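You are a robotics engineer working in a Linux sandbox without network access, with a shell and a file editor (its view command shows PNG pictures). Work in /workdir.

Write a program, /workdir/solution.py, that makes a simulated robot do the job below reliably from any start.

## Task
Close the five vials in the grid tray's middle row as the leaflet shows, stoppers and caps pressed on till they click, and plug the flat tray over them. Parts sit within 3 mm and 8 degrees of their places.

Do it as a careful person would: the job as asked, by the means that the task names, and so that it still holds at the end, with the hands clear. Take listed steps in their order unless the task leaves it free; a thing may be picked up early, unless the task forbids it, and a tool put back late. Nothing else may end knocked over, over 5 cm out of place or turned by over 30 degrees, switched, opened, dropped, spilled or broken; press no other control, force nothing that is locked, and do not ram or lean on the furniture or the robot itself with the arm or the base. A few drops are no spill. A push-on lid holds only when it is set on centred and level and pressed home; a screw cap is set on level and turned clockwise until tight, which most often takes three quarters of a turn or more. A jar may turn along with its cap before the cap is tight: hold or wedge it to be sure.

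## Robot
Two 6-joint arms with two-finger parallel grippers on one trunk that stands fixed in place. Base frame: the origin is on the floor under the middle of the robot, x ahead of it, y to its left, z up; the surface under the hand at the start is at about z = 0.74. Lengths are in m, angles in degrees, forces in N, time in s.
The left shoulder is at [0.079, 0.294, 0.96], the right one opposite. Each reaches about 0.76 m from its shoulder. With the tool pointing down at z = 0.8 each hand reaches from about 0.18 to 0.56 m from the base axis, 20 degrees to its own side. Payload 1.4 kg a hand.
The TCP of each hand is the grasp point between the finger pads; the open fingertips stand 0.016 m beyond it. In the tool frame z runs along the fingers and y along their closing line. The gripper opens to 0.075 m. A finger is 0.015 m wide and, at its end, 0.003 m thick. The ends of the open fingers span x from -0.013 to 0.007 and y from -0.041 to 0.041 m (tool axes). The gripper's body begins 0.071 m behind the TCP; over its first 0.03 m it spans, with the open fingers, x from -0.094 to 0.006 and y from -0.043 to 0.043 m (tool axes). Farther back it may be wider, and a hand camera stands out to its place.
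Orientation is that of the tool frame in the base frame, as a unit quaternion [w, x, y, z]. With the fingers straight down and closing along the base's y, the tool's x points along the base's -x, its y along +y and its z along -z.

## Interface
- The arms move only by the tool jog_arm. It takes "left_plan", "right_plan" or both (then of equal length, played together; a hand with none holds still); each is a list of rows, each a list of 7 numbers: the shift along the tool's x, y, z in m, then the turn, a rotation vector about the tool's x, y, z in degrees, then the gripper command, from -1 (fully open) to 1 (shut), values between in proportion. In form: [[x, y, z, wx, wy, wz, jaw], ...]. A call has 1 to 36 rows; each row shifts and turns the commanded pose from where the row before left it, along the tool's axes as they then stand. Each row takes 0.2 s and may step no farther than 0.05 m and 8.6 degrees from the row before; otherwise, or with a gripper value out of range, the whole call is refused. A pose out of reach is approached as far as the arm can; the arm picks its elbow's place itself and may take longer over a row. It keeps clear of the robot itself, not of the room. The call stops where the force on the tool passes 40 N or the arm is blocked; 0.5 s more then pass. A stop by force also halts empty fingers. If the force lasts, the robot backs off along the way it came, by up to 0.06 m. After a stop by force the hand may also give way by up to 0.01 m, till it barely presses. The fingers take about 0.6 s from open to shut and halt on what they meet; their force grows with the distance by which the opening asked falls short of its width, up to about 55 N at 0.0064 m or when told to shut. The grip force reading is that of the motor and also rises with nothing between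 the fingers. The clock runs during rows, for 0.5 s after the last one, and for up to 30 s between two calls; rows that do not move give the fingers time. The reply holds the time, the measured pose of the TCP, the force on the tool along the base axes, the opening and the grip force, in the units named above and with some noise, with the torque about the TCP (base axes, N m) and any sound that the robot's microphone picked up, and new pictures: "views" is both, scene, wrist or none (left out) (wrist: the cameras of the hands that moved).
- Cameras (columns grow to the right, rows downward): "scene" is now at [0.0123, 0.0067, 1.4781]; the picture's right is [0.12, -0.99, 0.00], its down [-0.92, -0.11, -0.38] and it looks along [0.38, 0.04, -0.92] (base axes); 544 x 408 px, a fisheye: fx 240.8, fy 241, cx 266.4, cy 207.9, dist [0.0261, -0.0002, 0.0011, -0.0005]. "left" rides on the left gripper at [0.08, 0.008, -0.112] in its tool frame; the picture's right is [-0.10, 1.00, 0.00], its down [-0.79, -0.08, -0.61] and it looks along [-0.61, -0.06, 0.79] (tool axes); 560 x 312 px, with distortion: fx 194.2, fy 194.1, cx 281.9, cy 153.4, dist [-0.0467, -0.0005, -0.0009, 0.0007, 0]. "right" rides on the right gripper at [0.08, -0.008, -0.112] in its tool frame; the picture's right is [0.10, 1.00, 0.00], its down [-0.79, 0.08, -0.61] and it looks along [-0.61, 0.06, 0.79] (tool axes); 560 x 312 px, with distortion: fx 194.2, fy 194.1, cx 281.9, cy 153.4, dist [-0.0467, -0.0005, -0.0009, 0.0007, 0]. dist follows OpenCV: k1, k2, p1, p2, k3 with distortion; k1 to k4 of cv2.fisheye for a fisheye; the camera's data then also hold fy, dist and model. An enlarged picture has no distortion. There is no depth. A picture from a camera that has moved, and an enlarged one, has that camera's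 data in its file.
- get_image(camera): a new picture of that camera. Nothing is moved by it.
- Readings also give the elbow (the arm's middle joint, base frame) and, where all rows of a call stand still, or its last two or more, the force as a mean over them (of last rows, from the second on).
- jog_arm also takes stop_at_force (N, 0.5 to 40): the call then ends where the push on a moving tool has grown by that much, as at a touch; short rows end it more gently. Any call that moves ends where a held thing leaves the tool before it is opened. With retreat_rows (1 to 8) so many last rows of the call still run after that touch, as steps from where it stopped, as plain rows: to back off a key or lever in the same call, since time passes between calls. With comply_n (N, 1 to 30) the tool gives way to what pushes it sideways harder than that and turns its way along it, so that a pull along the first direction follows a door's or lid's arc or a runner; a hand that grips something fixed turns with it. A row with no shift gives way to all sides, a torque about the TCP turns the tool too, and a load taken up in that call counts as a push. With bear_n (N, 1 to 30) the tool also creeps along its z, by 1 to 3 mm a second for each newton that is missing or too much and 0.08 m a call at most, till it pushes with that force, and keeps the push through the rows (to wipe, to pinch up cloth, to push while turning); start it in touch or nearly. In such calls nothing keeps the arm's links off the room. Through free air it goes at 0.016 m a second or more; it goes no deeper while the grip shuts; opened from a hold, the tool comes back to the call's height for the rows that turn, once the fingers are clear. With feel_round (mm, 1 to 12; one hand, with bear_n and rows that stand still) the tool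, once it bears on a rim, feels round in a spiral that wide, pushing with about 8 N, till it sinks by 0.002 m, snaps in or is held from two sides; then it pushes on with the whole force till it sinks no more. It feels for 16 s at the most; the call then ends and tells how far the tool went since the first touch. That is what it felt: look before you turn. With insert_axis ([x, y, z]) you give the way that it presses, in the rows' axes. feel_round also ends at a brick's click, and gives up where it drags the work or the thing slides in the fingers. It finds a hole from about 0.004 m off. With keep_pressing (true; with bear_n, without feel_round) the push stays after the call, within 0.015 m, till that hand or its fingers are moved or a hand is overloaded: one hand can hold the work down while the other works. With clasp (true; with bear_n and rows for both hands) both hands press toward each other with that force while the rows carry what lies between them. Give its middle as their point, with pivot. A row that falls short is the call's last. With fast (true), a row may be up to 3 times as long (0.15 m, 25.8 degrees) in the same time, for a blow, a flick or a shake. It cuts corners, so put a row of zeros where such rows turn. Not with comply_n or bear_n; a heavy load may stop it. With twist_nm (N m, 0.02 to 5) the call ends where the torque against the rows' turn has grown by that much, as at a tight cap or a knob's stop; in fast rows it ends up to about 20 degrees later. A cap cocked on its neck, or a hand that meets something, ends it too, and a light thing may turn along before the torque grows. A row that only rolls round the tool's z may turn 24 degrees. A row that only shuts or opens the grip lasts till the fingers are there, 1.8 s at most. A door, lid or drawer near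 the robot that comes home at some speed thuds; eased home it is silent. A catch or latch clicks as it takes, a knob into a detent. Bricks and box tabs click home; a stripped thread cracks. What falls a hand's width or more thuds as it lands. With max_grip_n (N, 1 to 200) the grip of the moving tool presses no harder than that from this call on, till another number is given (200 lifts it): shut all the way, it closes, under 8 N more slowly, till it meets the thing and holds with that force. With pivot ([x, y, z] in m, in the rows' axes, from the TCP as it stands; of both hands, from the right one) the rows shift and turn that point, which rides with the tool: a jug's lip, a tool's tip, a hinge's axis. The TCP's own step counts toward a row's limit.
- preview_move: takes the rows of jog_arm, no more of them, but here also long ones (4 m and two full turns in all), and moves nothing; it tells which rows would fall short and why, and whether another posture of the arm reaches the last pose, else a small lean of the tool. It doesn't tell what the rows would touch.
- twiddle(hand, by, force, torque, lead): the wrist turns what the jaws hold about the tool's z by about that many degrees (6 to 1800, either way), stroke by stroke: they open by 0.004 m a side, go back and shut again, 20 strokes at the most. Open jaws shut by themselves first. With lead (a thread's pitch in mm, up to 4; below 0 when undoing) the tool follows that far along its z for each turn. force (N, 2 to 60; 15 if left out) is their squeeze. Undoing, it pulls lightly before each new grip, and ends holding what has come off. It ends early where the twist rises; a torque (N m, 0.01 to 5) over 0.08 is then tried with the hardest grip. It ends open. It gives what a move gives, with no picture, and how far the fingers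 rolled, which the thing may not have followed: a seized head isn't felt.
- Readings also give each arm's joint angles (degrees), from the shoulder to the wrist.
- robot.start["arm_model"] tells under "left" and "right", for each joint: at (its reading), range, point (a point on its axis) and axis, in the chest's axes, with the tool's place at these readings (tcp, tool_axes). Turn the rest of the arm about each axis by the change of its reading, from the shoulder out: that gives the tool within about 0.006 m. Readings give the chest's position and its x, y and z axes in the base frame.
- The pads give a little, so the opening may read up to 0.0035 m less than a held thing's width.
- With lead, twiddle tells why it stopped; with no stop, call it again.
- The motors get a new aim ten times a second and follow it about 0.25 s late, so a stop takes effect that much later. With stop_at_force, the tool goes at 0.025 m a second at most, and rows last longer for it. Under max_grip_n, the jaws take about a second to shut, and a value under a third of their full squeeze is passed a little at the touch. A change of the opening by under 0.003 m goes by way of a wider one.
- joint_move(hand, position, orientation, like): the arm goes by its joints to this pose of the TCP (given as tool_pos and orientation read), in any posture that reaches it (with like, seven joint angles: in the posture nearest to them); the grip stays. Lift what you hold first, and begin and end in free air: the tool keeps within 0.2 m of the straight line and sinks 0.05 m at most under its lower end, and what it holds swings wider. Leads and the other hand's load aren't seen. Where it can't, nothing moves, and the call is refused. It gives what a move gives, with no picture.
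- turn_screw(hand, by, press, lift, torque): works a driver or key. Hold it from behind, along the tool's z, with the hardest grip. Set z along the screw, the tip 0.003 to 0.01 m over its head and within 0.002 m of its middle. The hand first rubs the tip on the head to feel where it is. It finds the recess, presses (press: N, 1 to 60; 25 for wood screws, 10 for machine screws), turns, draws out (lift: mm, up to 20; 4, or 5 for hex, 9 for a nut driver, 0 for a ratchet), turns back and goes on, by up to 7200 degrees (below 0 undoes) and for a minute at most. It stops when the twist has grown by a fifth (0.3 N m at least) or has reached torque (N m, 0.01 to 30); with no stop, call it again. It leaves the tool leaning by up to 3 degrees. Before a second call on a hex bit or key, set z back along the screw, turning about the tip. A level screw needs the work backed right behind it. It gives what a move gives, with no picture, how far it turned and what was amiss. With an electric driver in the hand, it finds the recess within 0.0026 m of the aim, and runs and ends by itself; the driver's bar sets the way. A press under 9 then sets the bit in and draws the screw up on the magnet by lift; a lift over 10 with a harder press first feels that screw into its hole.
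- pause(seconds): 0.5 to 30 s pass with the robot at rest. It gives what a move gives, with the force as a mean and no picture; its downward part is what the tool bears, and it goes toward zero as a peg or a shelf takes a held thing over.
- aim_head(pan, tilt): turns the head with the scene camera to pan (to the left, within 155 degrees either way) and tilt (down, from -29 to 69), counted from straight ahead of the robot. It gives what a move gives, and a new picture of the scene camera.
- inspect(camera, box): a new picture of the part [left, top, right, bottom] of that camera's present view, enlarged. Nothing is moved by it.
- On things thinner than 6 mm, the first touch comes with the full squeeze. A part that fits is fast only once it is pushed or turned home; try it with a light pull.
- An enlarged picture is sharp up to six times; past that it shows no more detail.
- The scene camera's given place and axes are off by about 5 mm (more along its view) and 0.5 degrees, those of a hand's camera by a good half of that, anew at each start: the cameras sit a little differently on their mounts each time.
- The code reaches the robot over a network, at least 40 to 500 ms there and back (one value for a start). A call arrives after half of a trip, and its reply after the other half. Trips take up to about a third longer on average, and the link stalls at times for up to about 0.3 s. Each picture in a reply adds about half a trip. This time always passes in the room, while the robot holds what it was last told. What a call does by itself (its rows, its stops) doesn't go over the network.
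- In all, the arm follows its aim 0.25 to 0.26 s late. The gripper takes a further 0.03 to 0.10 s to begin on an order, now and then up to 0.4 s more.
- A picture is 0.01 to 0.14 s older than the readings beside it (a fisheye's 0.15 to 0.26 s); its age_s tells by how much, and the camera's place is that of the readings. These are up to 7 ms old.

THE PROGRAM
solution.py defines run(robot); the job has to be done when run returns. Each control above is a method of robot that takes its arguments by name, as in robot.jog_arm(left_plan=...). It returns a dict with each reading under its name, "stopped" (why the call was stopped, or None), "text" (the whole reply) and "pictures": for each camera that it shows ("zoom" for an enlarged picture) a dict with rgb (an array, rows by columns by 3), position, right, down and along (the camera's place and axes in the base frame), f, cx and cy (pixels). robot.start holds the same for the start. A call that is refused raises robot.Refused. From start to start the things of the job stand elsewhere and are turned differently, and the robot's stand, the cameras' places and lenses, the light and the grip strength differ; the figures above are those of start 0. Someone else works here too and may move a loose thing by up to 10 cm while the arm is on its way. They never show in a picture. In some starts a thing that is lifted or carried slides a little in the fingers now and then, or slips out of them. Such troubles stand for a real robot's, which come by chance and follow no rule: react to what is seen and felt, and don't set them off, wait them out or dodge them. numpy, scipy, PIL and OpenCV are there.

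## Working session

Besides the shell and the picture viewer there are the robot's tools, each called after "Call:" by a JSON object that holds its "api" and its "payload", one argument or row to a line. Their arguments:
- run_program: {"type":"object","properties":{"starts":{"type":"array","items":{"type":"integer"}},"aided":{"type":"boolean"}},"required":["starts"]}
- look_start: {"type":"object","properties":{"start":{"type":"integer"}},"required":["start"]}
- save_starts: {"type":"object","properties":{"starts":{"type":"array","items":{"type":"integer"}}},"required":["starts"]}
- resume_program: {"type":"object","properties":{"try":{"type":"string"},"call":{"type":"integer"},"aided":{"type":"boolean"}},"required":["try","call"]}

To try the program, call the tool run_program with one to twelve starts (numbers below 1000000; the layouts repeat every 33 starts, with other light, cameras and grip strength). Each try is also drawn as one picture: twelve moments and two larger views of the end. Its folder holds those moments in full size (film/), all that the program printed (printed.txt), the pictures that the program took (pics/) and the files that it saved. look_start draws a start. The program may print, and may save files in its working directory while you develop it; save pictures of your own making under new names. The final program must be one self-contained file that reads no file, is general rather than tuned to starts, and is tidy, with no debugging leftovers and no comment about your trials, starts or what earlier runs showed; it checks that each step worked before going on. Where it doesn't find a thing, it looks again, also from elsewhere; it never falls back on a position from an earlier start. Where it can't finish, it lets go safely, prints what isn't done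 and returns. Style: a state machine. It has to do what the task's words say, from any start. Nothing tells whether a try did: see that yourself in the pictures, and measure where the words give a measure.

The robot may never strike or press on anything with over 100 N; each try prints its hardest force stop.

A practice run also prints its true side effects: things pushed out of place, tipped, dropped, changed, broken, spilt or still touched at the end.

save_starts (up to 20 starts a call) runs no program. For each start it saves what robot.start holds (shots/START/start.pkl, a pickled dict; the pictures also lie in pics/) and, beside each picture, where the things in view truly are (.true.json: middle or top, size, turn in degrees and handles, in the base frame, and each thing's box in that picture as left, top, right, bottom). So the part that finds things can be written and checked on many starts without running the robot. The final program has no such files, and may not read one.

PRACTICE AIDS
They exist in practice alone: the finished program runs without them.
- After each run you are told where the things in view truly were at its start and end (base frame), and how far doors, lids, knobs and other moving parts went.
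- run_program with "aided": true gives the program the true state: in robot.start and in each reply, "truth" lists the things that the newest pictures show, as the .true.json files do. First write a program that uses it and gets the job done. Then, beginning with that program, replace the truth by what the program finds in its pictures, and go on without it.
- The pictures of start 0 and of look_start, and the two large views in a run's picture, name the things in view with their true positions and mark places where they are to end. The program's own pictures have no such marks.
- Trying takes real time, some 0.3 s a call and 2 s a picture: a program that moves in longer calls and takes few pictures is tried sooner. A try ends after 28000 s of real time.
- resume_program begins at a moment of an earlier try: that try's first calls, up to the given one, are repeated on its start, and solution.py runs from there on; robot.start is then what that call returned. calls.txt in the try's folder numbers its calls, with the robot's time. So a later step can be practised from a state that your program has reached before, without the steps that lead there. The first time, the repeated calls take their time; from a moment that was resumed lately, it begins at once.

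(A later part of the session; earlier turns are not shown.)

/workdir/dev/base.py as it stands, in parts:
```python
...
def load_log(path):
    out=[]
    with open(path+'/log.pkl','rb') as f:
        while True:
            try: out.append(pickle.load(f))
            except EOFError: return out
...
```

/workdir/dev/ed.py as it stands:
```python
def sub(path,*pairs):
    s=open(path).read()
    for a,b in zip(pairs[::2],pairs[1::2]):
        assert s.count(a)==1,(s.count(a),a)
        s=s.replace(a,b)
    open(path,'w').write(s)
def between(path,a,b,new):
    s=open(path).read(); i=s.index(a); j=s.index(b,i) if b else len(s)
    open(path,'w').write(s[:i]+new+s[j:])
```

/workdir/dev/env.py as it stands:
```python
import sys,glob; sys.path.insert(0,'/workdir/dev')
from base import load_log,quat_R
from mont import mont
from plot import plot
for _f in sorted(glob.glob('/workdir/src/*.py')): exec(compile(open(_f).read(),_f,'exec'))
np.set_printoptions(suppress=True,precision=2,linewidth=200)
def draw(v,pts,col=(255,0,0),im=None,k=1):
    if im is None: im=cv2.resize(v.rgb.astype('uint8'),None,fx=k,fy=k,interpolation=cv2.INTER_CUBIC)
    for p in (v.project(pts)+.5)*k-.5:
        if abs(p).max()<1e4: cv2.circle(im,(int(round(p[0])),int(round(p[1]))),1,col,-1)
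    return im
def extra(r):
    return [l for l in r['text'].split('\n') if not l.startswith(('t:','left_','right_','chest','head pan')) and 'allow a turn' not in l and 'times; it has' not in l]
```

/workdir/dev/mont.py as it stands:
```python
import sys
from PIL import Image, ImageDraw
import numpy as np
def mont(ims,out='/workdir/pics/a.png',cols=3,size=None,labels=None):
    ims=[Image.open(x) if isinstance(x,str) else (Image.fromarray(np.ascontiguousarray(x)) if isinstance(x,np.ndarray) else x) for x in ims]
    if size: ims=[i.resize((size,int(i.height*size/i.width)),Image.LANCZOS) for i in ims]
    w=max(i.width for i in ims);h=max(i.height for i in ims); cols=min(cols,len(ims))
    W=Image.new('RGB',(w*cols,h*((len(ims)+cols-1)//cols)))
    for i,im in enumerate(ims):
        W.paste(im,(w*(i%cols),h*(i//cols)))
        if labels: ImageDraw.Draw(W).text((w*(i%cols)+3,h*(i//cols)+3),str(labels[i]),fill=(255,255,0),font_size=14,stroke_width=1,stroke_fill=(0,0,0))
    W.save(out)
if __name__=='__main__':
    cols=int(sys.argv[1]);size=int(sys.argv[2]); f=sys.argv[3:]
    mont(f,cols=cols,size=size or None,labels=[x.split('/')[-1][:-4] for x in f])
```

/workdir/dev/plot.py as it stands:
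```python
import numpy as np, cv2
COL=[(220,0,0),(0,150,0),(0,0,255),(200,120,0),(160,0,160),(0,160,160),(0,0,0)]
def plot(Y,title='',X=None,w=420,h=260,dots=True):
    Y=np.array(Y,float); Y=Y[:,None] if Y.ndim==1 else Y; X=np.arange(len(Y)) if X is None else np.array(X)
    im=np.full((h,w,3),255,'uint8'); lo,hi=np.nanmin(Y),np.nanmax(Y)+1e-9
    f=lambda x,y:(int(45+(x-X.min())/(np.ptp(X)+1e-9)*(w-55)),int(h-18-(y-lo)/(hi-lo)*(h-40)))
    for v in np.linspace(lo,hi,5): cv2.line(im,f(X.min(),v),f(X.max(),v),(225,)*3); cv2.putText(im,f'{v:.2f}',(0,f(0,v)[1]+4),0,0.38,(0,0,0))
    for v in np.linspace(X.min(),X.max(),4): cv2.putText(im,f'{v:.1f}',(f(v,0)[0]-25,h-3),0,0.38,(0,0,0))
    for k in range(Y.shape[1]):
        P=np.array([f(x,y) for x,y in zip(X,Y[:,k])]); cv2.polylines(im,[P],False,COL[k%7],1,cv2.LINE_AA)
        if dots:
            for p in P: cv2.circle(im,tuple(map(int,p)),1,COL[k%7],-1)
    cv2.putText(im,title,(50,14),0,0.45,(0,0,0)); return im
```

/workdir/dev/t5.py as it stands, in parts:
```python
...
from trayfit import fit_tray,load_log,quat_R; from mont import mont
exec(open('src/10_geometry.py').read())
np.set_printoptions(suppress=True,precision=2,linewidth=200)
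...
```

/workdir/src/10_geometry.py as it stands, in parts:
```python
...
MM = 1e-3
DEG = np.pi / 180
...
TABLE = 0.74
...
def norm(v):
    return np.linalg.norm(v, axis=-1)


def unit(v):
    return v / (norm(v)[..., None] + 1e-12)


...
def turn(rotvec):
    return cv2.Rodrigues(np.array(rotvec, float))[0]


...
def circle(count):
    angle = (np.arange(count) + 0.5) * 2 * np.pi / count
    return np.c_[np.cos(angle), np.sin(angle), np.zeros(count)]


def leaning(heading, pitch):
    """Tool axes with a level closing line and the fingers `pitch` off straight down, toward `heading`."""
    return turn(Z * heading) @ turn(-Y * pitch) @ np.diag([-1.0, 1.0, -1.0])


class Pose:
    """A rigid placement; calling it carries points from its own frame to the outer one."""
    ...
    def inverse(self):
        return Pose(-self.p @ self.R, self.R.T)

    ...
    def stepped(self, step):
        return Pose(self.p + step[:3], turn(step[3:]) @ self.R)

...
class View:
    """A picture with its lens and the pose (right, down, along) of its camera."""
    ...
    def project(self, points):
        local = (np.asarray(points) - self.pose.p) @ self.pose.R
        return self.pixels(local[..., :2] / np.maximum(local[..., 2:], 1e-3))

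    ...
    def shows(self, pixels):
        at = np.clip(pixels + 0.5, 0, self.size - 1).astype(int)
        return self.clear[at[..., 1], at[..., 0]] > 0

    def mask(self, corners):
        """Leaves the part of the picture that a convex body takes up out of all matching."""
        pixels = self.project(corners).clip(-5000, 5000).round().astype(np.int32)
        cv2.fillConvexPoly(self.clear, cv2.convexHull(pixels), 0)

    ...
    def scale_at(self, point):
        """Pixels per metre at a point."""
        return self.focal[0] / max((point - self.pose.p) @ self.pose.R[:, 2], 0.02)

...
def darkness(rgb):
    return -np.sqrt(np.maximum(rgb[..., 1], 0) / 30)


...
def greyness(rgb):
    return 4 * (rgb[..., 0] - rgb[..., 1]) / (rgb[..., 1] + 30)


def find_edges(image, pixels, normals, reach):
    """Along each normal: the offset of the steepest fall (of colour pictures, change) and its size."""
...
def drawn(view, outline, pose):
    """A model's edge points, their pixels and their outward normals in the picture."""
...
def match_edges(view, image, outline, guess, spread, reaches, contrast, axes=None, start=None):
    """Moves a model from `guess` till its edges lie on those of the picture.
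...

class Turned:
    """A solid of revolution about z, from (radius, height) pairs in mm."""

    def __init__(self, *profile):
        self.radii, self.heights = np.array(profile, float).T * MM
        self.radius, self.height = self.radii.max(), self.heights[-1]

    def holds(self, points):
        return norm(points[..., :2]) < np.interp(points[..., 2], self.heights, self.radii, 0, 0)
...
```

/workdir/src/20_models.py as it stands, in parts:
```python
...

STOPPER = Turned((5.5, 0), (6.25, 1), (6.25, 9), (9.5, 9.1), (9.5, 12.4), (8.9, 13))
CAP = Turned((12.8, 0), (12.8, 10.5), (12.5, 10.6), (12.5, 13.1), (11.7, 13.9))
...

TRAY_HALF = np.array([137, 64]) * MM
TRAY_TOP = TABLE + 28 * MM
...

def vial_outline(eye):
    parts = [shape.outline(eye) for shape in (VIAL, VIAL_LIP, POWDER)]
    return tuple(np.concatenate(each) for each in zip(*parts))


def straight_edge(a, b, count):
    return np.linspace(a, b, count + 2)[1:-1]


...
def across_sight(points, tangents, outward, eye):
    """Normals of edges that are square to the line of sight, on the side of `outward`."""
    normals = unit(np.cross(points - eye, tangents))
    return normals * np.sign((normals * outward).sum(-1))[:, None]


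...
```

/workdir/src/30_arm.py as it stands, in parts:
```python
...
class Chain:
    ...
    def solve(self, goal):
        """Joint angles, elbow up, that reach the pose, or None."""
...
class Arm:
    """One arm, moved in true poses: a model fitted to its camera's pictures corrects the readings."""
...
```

View /workdir/pics/a.png

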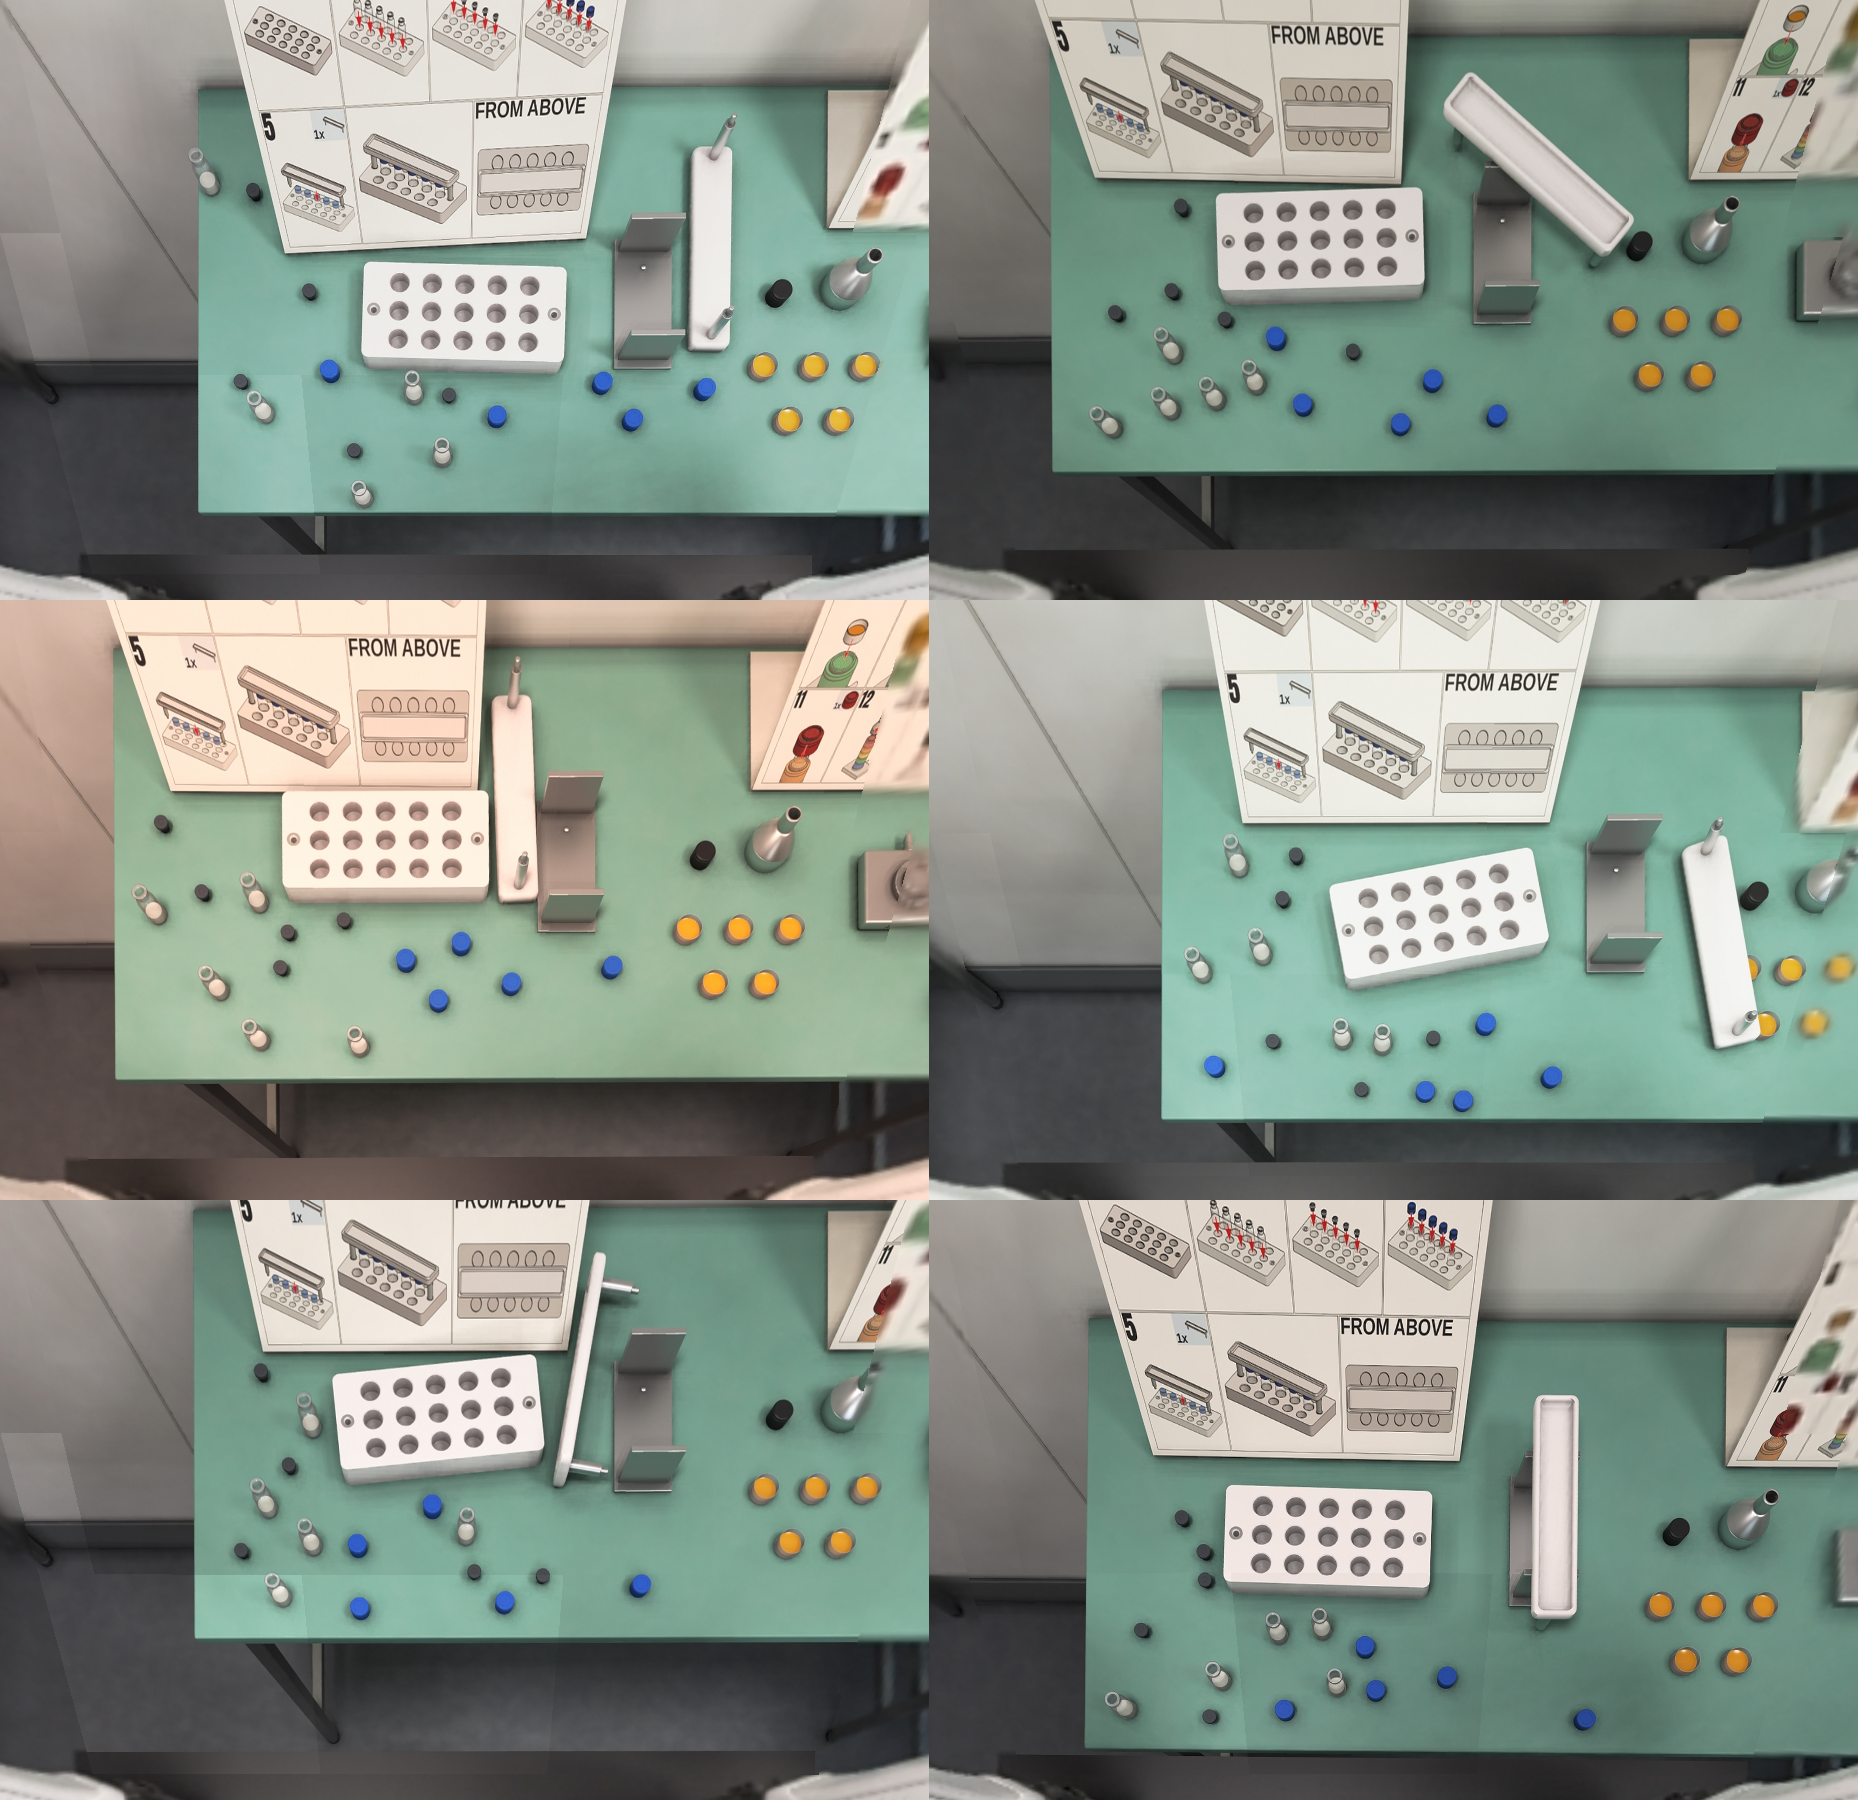

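```bash
cd /workdir
python3 - <<'E'
import sys; sys.path.insert(0,'dev')
from env import *
ims=[]
for s in (5,0,16,4,1,3):
    L=load_log(f'runs/005_start{s}')
    ims.append(L[9][2]['pictures']['zoom']['rgb'])
    T={t['name']:t for n,k,r in L for t in r.get('truth',[])}
    print(s,[(n[:12],t['centre'],t['size'],t['yaw'],t['tilt'],t['foot_top_z']) for n,t in T.items() if 'leaf' in n or 'cover' in n or (s==5 and 'vial' not in n and 'stopper' not in n)])
mont(ims,cols=3,size=640)
E
```

```text
5 [('long white g', [0.478, 0.063, 0.754], [0.274, 0.128, 0.028], -91.0, 0, [0.74, 0.768]), ('flat white c', [0.49, -0.225, 0.779], [0.274, 0.054, 0.069], 0.0, 0, [0.745, 0.814])]
0 [('flat white c', [0.611, -0.365, 0.774], [0.274, 0.054, 0.069], 180.0, 180, [0.74, 0.809])]
16 [('flat white c', [0.685, -0.206, 0.767], [0.274, 0.054, 0.069], 170.0, 90, [0.74, 0.794])]
4 [('flat white c', [0.52, -0.264, 0.774], [0.274, 0.054, 0.069], -2.0, 0, [0.74, 0.809])]
1 [('flat white c', [0.637, -0.34, 0.767], [0.274, 0.054, 0.069], -166.0, 90, [0.74, 0.794])]
3 [('flat white c', [0.655, -0.204, 0.779], [0.274, 0.054, 0.069], -130.0, 3, [0.738, 0.82])]
```

View /workdir/pics/a.png

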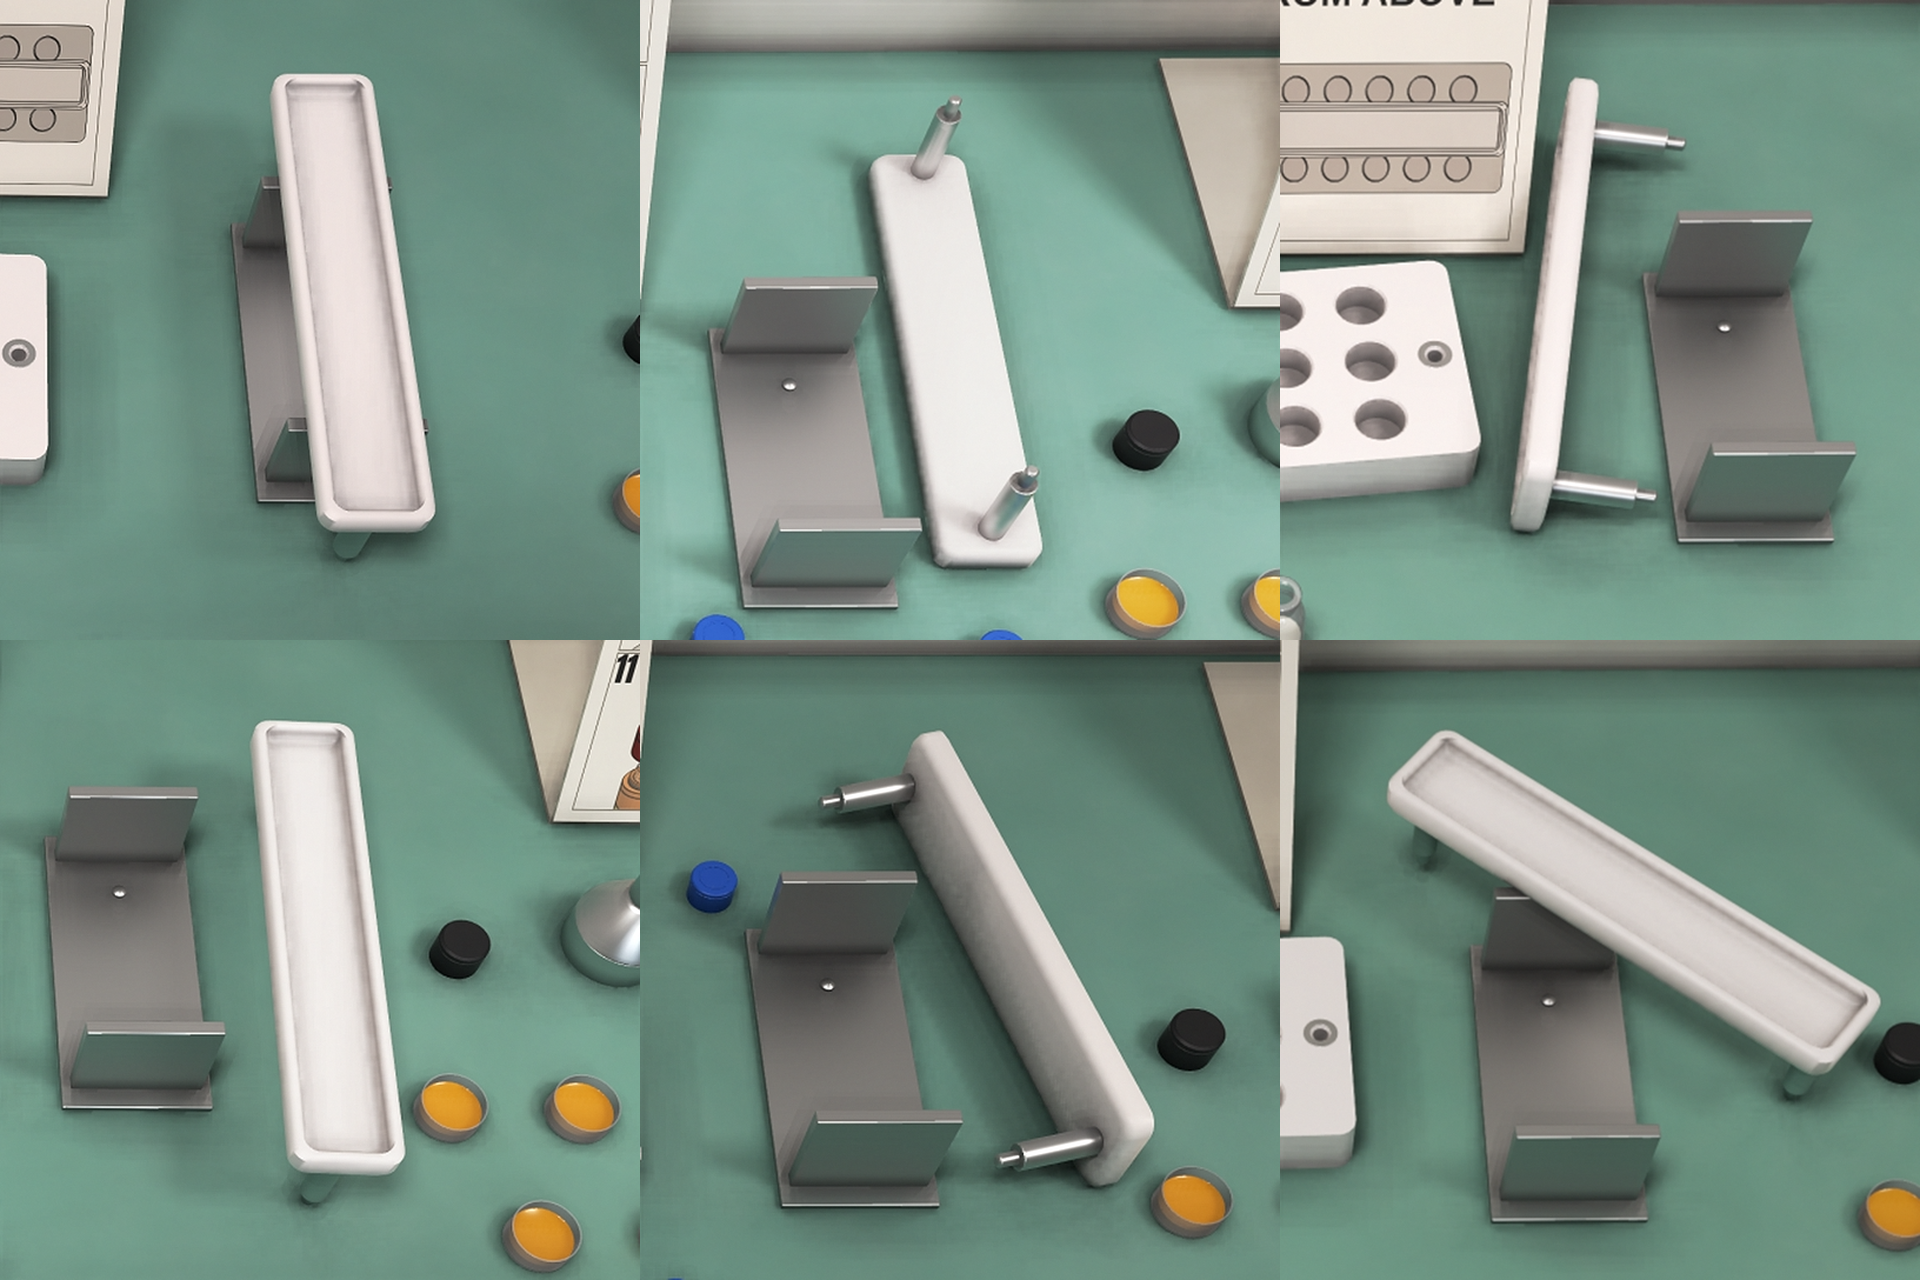

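```bash
cd /workdir && cp -r src dev/src_old && python3 - <<'E'
import sys; sys.path.insert(0,'dev')
from ed import *
between('src/10_geometry.py','class Turned:',None,'''class Block:
    """A convex body: a level rectangle grown by the radii of (radius, height) pairs. All are given in mm."""

    def __init__(self, *profile, half=(0, 0), at=(0, 0)):
        radii, heights = np.array(profile, float).T * MM
        ring = circle(64)
        core = (np.r_[at, 0] + np.sign(ring) * np.r_[half, 0]) * MM
        self.points = np.concatenate([core + ring * r + Z * h for r, h in zip(radii, heights)])
        self.centre = np.r_[np.array(at) * MM, heights[[0, -1]].mean()]
        self.half = np.r_[np.array(half) * MM, np.ptp(heights) / 2]
        self.radius = radii.max()

    def distance(self, points):
        dx, dy, dz = np.moveaxis(abs(points - self.centre) - self.half, -1, 0)
        return beyond(beyond(dx, dy) - self.radius, dz)

    def rim(self, eye):
        """Corners of the silhouette, and the outward normals of the planes through its sides and the eye."""
        across = np.linalg.svd((self.centre - eye)[None])[2]
        local = (self.points - eye) @ across.T
        corners = self.points[cv2.convexHull((local[:, 1:] / local[:, :1]).astype(np.float32), returnPoints=False)[:, 0]]
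        normals = unit(np.cross(corners - eye, np.roll(corners, -1, 0) - corners))
        return corners, normals * np.sign(normals @ (eye - self.centre))[:, None]


class Shape:
    """A union of blocks."""

    def __init__(self, *blocks, pace=MM):
        self.blocks, self.pace = blocks, pace
        self.points = np.concatenate([block.points for block in blocks])
        self.centre = (self.points.min(0) + self.points.max(0)) / 2
        self.size = norm(self.points - self.centre).max()
        self.height = self.points[:, 2].max()

    def distance(self, points):
        return np.min([block.distance(points) for block in self.blocks], 0)

    def outline(self, eye):
        """Points and normals of the silhouette as seen from `eye`."""
        rims = [block.rim(eye) for block in self.blocks]
        parts = []
        for corners, normals in rims:
            sides = np.roll(corners, -1, 0) - corners
            ends = np.cumsum(norm(sides))
            along = np.arange(self.pace / 2, ends[-1], self.pace)
            side = np.searchsorted(ends, along)
            points = corners[side] + sides[side] + unit(sides[side]) * (along - ends[side])[:, None]
            free = np.all([((points + 0.1 * MM * normals[side] - eye) @ other.T).max(1) > 0 for _, other in rims], 0)
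            parts.append((points[free], normals[side[free]]))
        return joined(parts)


def joined(outlines):
    return tuple(np.concatenate(each) for each in zip(*outlines))
''')
sub('src/10_geometry.py','def leaning(','''def beyond(a, b):
    """The signed distance from a body that is bounded by two surfaces at right angles, given those from each."""
    return np.where((a > 0) & (b > 0), np.hypot(a, b), np.maximum(a, b))


def leaning(''')
between('src/20_models.py','STOPPER = Turned','TRAY_HALF','''STOPPER = Shape(Block((5.5, 0), (6.25, 1), (6.25, 9)), Block((9.5, 9), (9.5, 12.4), (8.9, 13)))
CAP = Shape(Block((12.8, 0), (12.8, 10.5), (12.5, 13.1), (11.7, 13.9)))
VIAL = Shape(Block((11, 0), (12.4, 1.5), (12.4, 32), (11.5, 35.5), (8, 40)), Block((8, 40), (8, 44)),
             Block((9.5, 44), (10, 44.5), (10, 47.3), (9.3, 48)))
POWDER = Shape(Block((10.4, 1.5), (11.2, 2.5), (11.2, 13.2)))

''')
between('src/20_models.py','def vial_outline','def straight_edge','')
E
cat > dev/t7.py <<'E'
from env import *
from scipy.optimize import least_squares
def fit_dims(make,d0,data,contrast,reach=3,rounds=4,sd=None):
    """data: list of [view,image,pose,spread]; refits poses and dims"""
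    d=np.array(d0,float); n=len(d); sd=np.full(n,5.) if sd is None else np.array(sd,float); G=[x[2] for x in data]; xs=np.zeros((len(data),6))
    for it in range(rounds):
        rows=[];rhs=[];tot=0
        for k,(v,im,_,sp) in enumerate(data):
            pose=G[k].stepped(xs[k]); ol=make(d); P,px,N=drawn(v,ol,pose); ok=v.shows(px); P,px,N=P[ok],px[ok],N[ok]
            off,sz=find_edges(im,px,N,reach*(2 if it==0 else 1)); ok=sz>contrast; tot+=len(P); P,px,N,off=P[ok],px[ok],N[ok],off[ok]
            J=np.zeros((len(P),n+6*len(data)))
            for j in range(n):
                _,p2,N2=drawn(v,make(d+.2*np.eye(n)[j]),pose); i=(norm(px[:,None]-p2[None])+20*(1-N@N2.T)).argmin(1); J[:,j]=np.clip(((p2[i]-px)*(N+N2[i])/2).sum(1)/.2,-2*v.scale_at(pose.p)*MM,2*v.scale_at(pose.p)*MM)
            for j in range(6): J[:,n+6*k+j]=((v.project(G[k].stepped(xs[k]+1e-6*np.eye(6)[j])(P))-px)*N).sum(1)/1e-6
            rows.append(J);rhs.append(off)
        J=np.concatenate(rows);r=np.concatenate(rhs); S=np.r_[sd,np.concatenate([x[3] for x in data])]; cur=np.r_[d-d0,xs.ravel()]; dx=0*cur
        for s in (3,1.5,.8,.5,.5):
            W=J.T/(s*s+(r-J@dx)**2); dx=np.linalg.solve(W@J+np.diag(S**-2.),W@r-cur/S**2)
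        d+=dx[:n]; xs+=dx[n:].reshape(-1,6); e=abs(r-J@dx)
    print('dims',d,'med',np.median(e).round(2),'in',((e<.8).sum()/tot).round(2))
    return d,[g.stepped(x) for g,x in zip(G,xs)]
if __name__=='__main__':
  def cover(d):
    L,W,rc,re,t,rp,lp,rn,px=d
    return Shape(Block((rc-re,69-t),(rc-.3*re,69-t+.3*re),(rc,69-t+re),(rc,69-re),(rc-.3*re,69-.3*re),(rc-re,69),half=(L-rc,W-rc)),*[b for s in (-1,1) for b in (Block((rp,lp),(rp,69-t),at=(s*px,0)),Block((rn-.6,0),(rn,.6),(rn,lp),at=(s*px,0)))],pace=2*MM).outline
  def rest(d):
    L,W,t,wx,wt,ww,h=d
    return Shape(Block((.5,0),(.5,t),half=(L,W)),*[Block((.5,t),(.5,h),half=(wt,ww),at=(s*wx,0)) for s in (-1,1)],pace=3*MM).outline
  D=[];R=[]
  RP={0:(.55,-.275),3:(.61,-.18),8:(.60,-.175),9:(.545,-.34),16:(.66,-.275),5:(.49,-.225)}
  for s in (5,0,16,4,1,3,8,9):
    L=load_log(f'runs/005_start{s}'); v=View(L[9][2]['pictures']['zoom'])
    t=[t for n,k,r in L for t in r.get('truth',[]) if 'cover' in t['name']][0]; ms=[]; im=greyness(v.rgb)
    for sg in (1,-1):
        Rm=turn(Z*t['yaw']*DEG)@turn(X*sg*t['tilt']*DEG); g=Pose(t['centre'],Rm)@Pose(-Z*.0345); ol=cover([137,27,8,3,16,6.5,10,3.2,122])
        ms.append(match_edges(v,im,ol,g,[.03,.03,.002,.1,.1,.1],(.012,.006,.003,0),.15))
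    m=max(ms,key=lambda m:m.merit); print(s,m.share); D.append([v,im,m.pose,[.01,.01,.005,.03,.03,.03]])
    if s in RP:
        v=View(L[9][2]['pictures']['zoom']); [v.mask(m.pose(b.points*1.03)) for b in ol.__self__.blocks]; g=Pose([*RP[s],TABLE]); ol=rest([88,40,3,72,4,36,58])
        m=match_edges(v,im,ol,g,[.06,.06,.0001,.001,.001,.1],(.025,.012,.006,.003,0),.15); print('  rest',m.share,m.pose.p*1e3); R.append([v,im,m.pose,[.01,.01,.001,.003,.003,.03]])
  d,P=fit_dims(cover,[137,27,8,3,16,6.5,10,3.2,122],D,.15,sd=[.01,1,3,2,3,2,3,1,2]); ims=[draw(x[0],p(cover(d)(p.inverse(x[0].pose.p))[0])) for x,p in zip(D[:3],P)]
  d,P=fit_dims(rest,[88,40,3,72,4,36,58],R,.15); ims+=[draw(x[0],p(rest(d)(p.inverse(x[0].pose.p))[0])) for x,p in zip(R[:3],P)]
  mont(ims)
E
cd dev && python3 t7.py
```

```text
Traceback (most recent call last):
  File "/workdir/dev/t7.py", line 32, in <module>
    L=load_log(f'runs/005_start{s}'); v=View(L[9][2]['pictures']['zoom'])
  File "/workdir/dev/base.py", line 71, in load_log
    with open(path+'/log.pkl','rb') as f:
         ~~~~^^^^^^^^^^^^^^^^^^^^^^
FileNotFoundError: [Errno 2] No such file or directory: 'runs/005_start5/log.pkl'
```

View /workdir/pics/a.png

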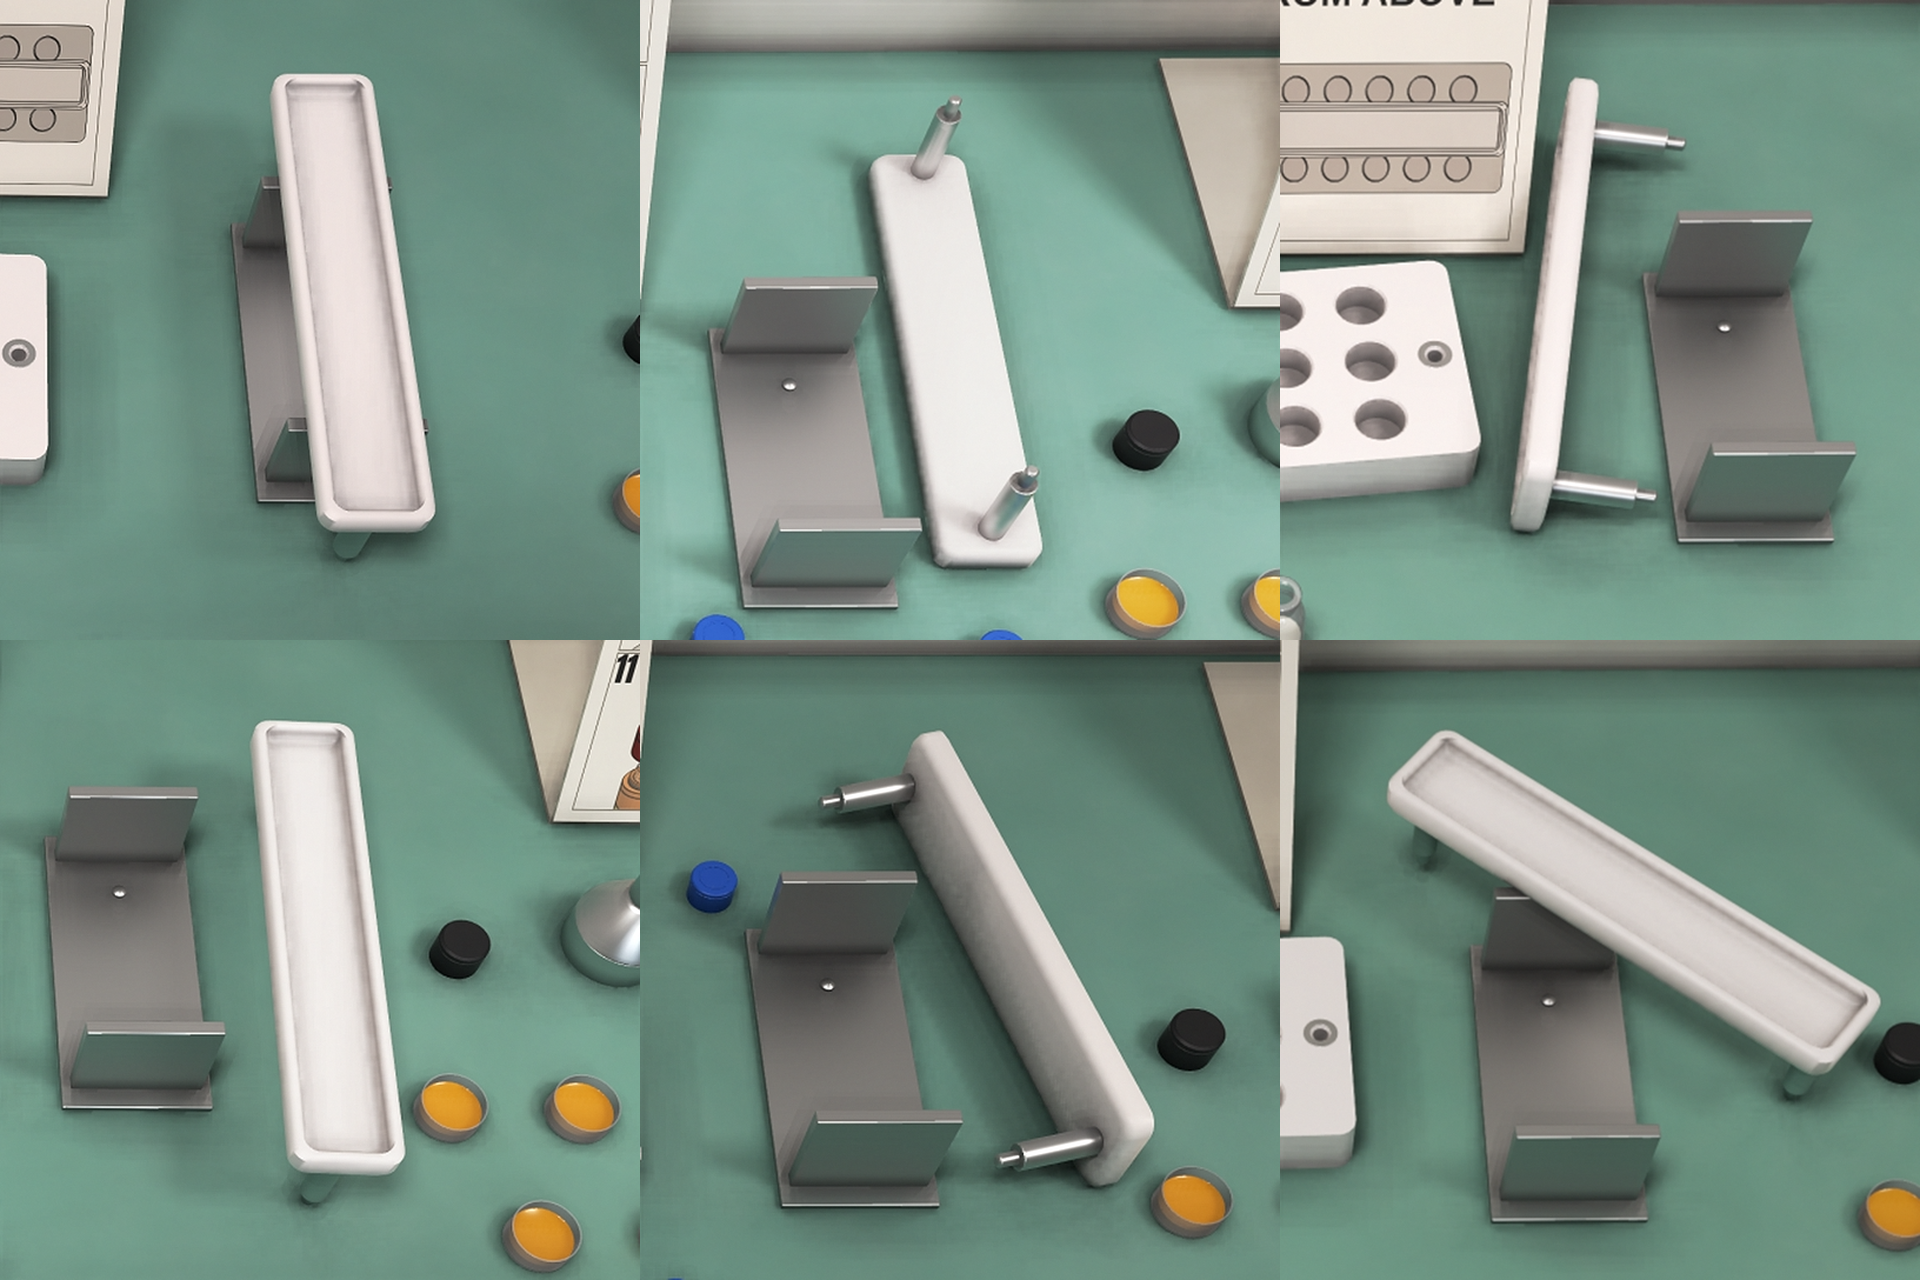

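```bash
cd /workdir && rm pics/a.png; sed -i '1a import os; os.chdir("/workdir"); os.path.exists("pics/a.png") and os.remove("pics/a.png")' dev/env.py && python3 dev/t7.py
```

```text
5 0.5767045454545454
  rest 0.7171717171717171 [ 489.07 -233.46  740.  ]
0 0.8986666666666666
  rest 0.46798029556650245 [ 542.34 -280.2   740.  ]
16 0.8083140877598153
  rest 0.4597156398104265 [ 649.83 -280.15  740.  ]
4 0.8991596638655462
1 0.7379807692307693
3 0.6935483870967742
  rest 0.7657142857142857 [ 604.74 -182.32  739.99]
8 0.574468085106383
  rest 0.5524861878453039 [ 592.8  -172.66  740.  ]
9 0.29526462395543174
  rest 0.5609756097560976 [ 536.68 -340.34  740.  ]
dims [137.    27.17   9.69   5.08  16.8    5.84  10.45   2.67 122.08] med 0.12 in 0.8
dims [90.97 40.18 -0.13 76.    3.   34.61 55.51] med 0.14 in 0.87
```

View /workdir/pics/a.png

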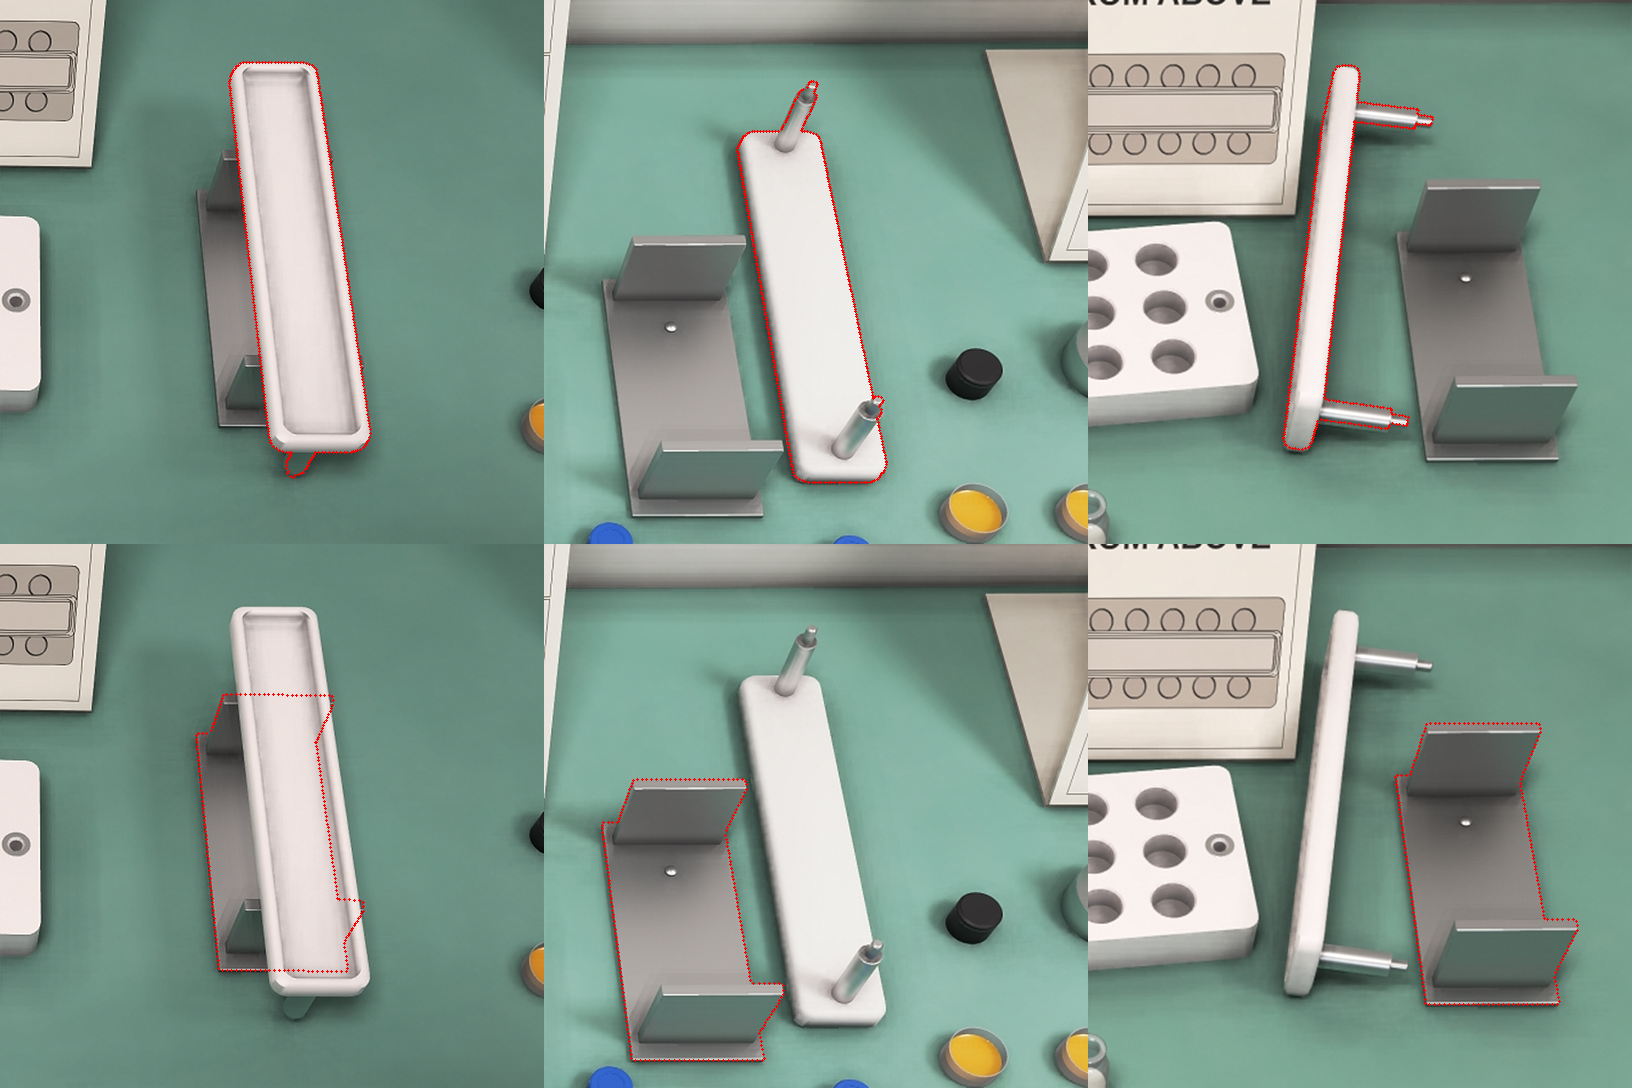

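```bash
cd /workdir && cat > dev/t8.py <<'E'
from t7 import *
L=load_log('runs/010_start4')
class R0: start=L[0][2]
Z_=[r['pictures']['zoom'] for n,k,r in L if n=='inspect' and k['camera']!='scene']
def fing(d):
    x0,x1,x2,t0,t1,t2,xe=d
    E=np.array([[x2,0,-4],[x1,0,7],[x0,0,16],[xe,0,16],[xe,t0,16],[6.5,t1,7],[6.5,t2,-4]])*MM
    def ol(eye):
        points, normals = [], []
        for side in (-1, 1):
            c=(E+Y*.0375)*[1,side,1]
            for a,b,n,o in zip(c,c[1:],(14,14,8,6,12,14),(-Y*side,-Y*side,-Y*side,Z,Y*side,Y*side)):
                points.append(straight_edge(a,b,n)); normals.append(across_sight(points[-1],b-a,o,eye))
        return np.concatenate(points),np.concatenate(normals)
    return ol
d0=[-18,-9.5,-2.5,2.5,4.4,6.8,6.5];D=[]
for h,p in zip(('right','left'),Z_):
    a=Arm(R0,h); v=View(p,a.given_mount); im=darkness(v.rgb)
    m=max((match_edges(v,im,fing(d0),Pose(s),[.02]*3+[.5*DEG]*3,(.006,.003,.001,0,0),.12) for s in (0*X,.004*X,-.004*X)),key=lambda m:m.count); print(m.share,m.pose.p*1e3)
    D.append([v,im,m.pose,[.01]*3+[.004]*3])
d,P=fit_dims(fing,d0,D,.12,sd=[5,5,5,2,2,2,.5]); print([p.p*1e3 for p in P])
ims=[]
for x,p in zip(D,P):
    im=draw(x[0],p(fing(d)(p.inverse(x[0].pose.p))[0]),k=3)
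    for s in (-1,1):
        c=(x[0].project(p([0,s*.04,.004]))*3).astype(int); ims.append((255*(im[max(0,c[1]-250):c[1]+250,max(0,c[0]-200):c[0]+200]/255)**.6).astype('uint8'))
def board(d):
    W,H,lean=d; S=Shape(Block((1,0),(1,H),half=(1,W)),pace=6*MM); T=Pose(R=turn(Y*lean*DEG/4))
    def ol(eye):
        p,n=S.outline(T.inverse(eye)); return T(p),n@T.R.T
    return ol
D=[]
for s,g in ((4,(.67,.13)),(0,(.625,.01)),(3,(.715,.17)),(9,(.66,-.035)),(5,(.61,.09))):
    L=load_log(f'runs/005_start{s}'); v=View(L[2][2]['pictures']['scene']); im=v.rgb/100
    m=match_edges(v,im,board([212,300,110]),Pose([*g,TABLE]),[.05,.05,1e-4,1e-3,1e-3,.1],(.02,.01,0),.1); D.append([v,im,m.pose,[.01,.01,.001,.003,.003,.03]])
d,P=fit_dims(board,[212,300,110],D,.1,sd=[20,30,40],rounds=8); print(P[0].p*1e3)
ims+=[draw(x[0],p(board(d)(p.inverse(x[0].pose.p))[0]),k=2)[100:600,300:700] for x,p in zip(D[:4],P)]
mont(ims,cols=4)
E
python3 dev/t8.py
```

```text
0.4852941176470588 [-0.92 -0.92 -1.53]
0.4117647058823529 [ 1.57 -1.06 -3.45]
dims [-10.98 -11.43 -21.51   2.84   4.37   6.44   6.32] med 0.24 in 0.71
[array([-0.89, -0.95, -1.33]), array([ 1.47, -1.09, -3.02])]
dims [213.32 304.68 122.33] med 0.16 in 0.85
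[661.34 143.47 739.56]
```

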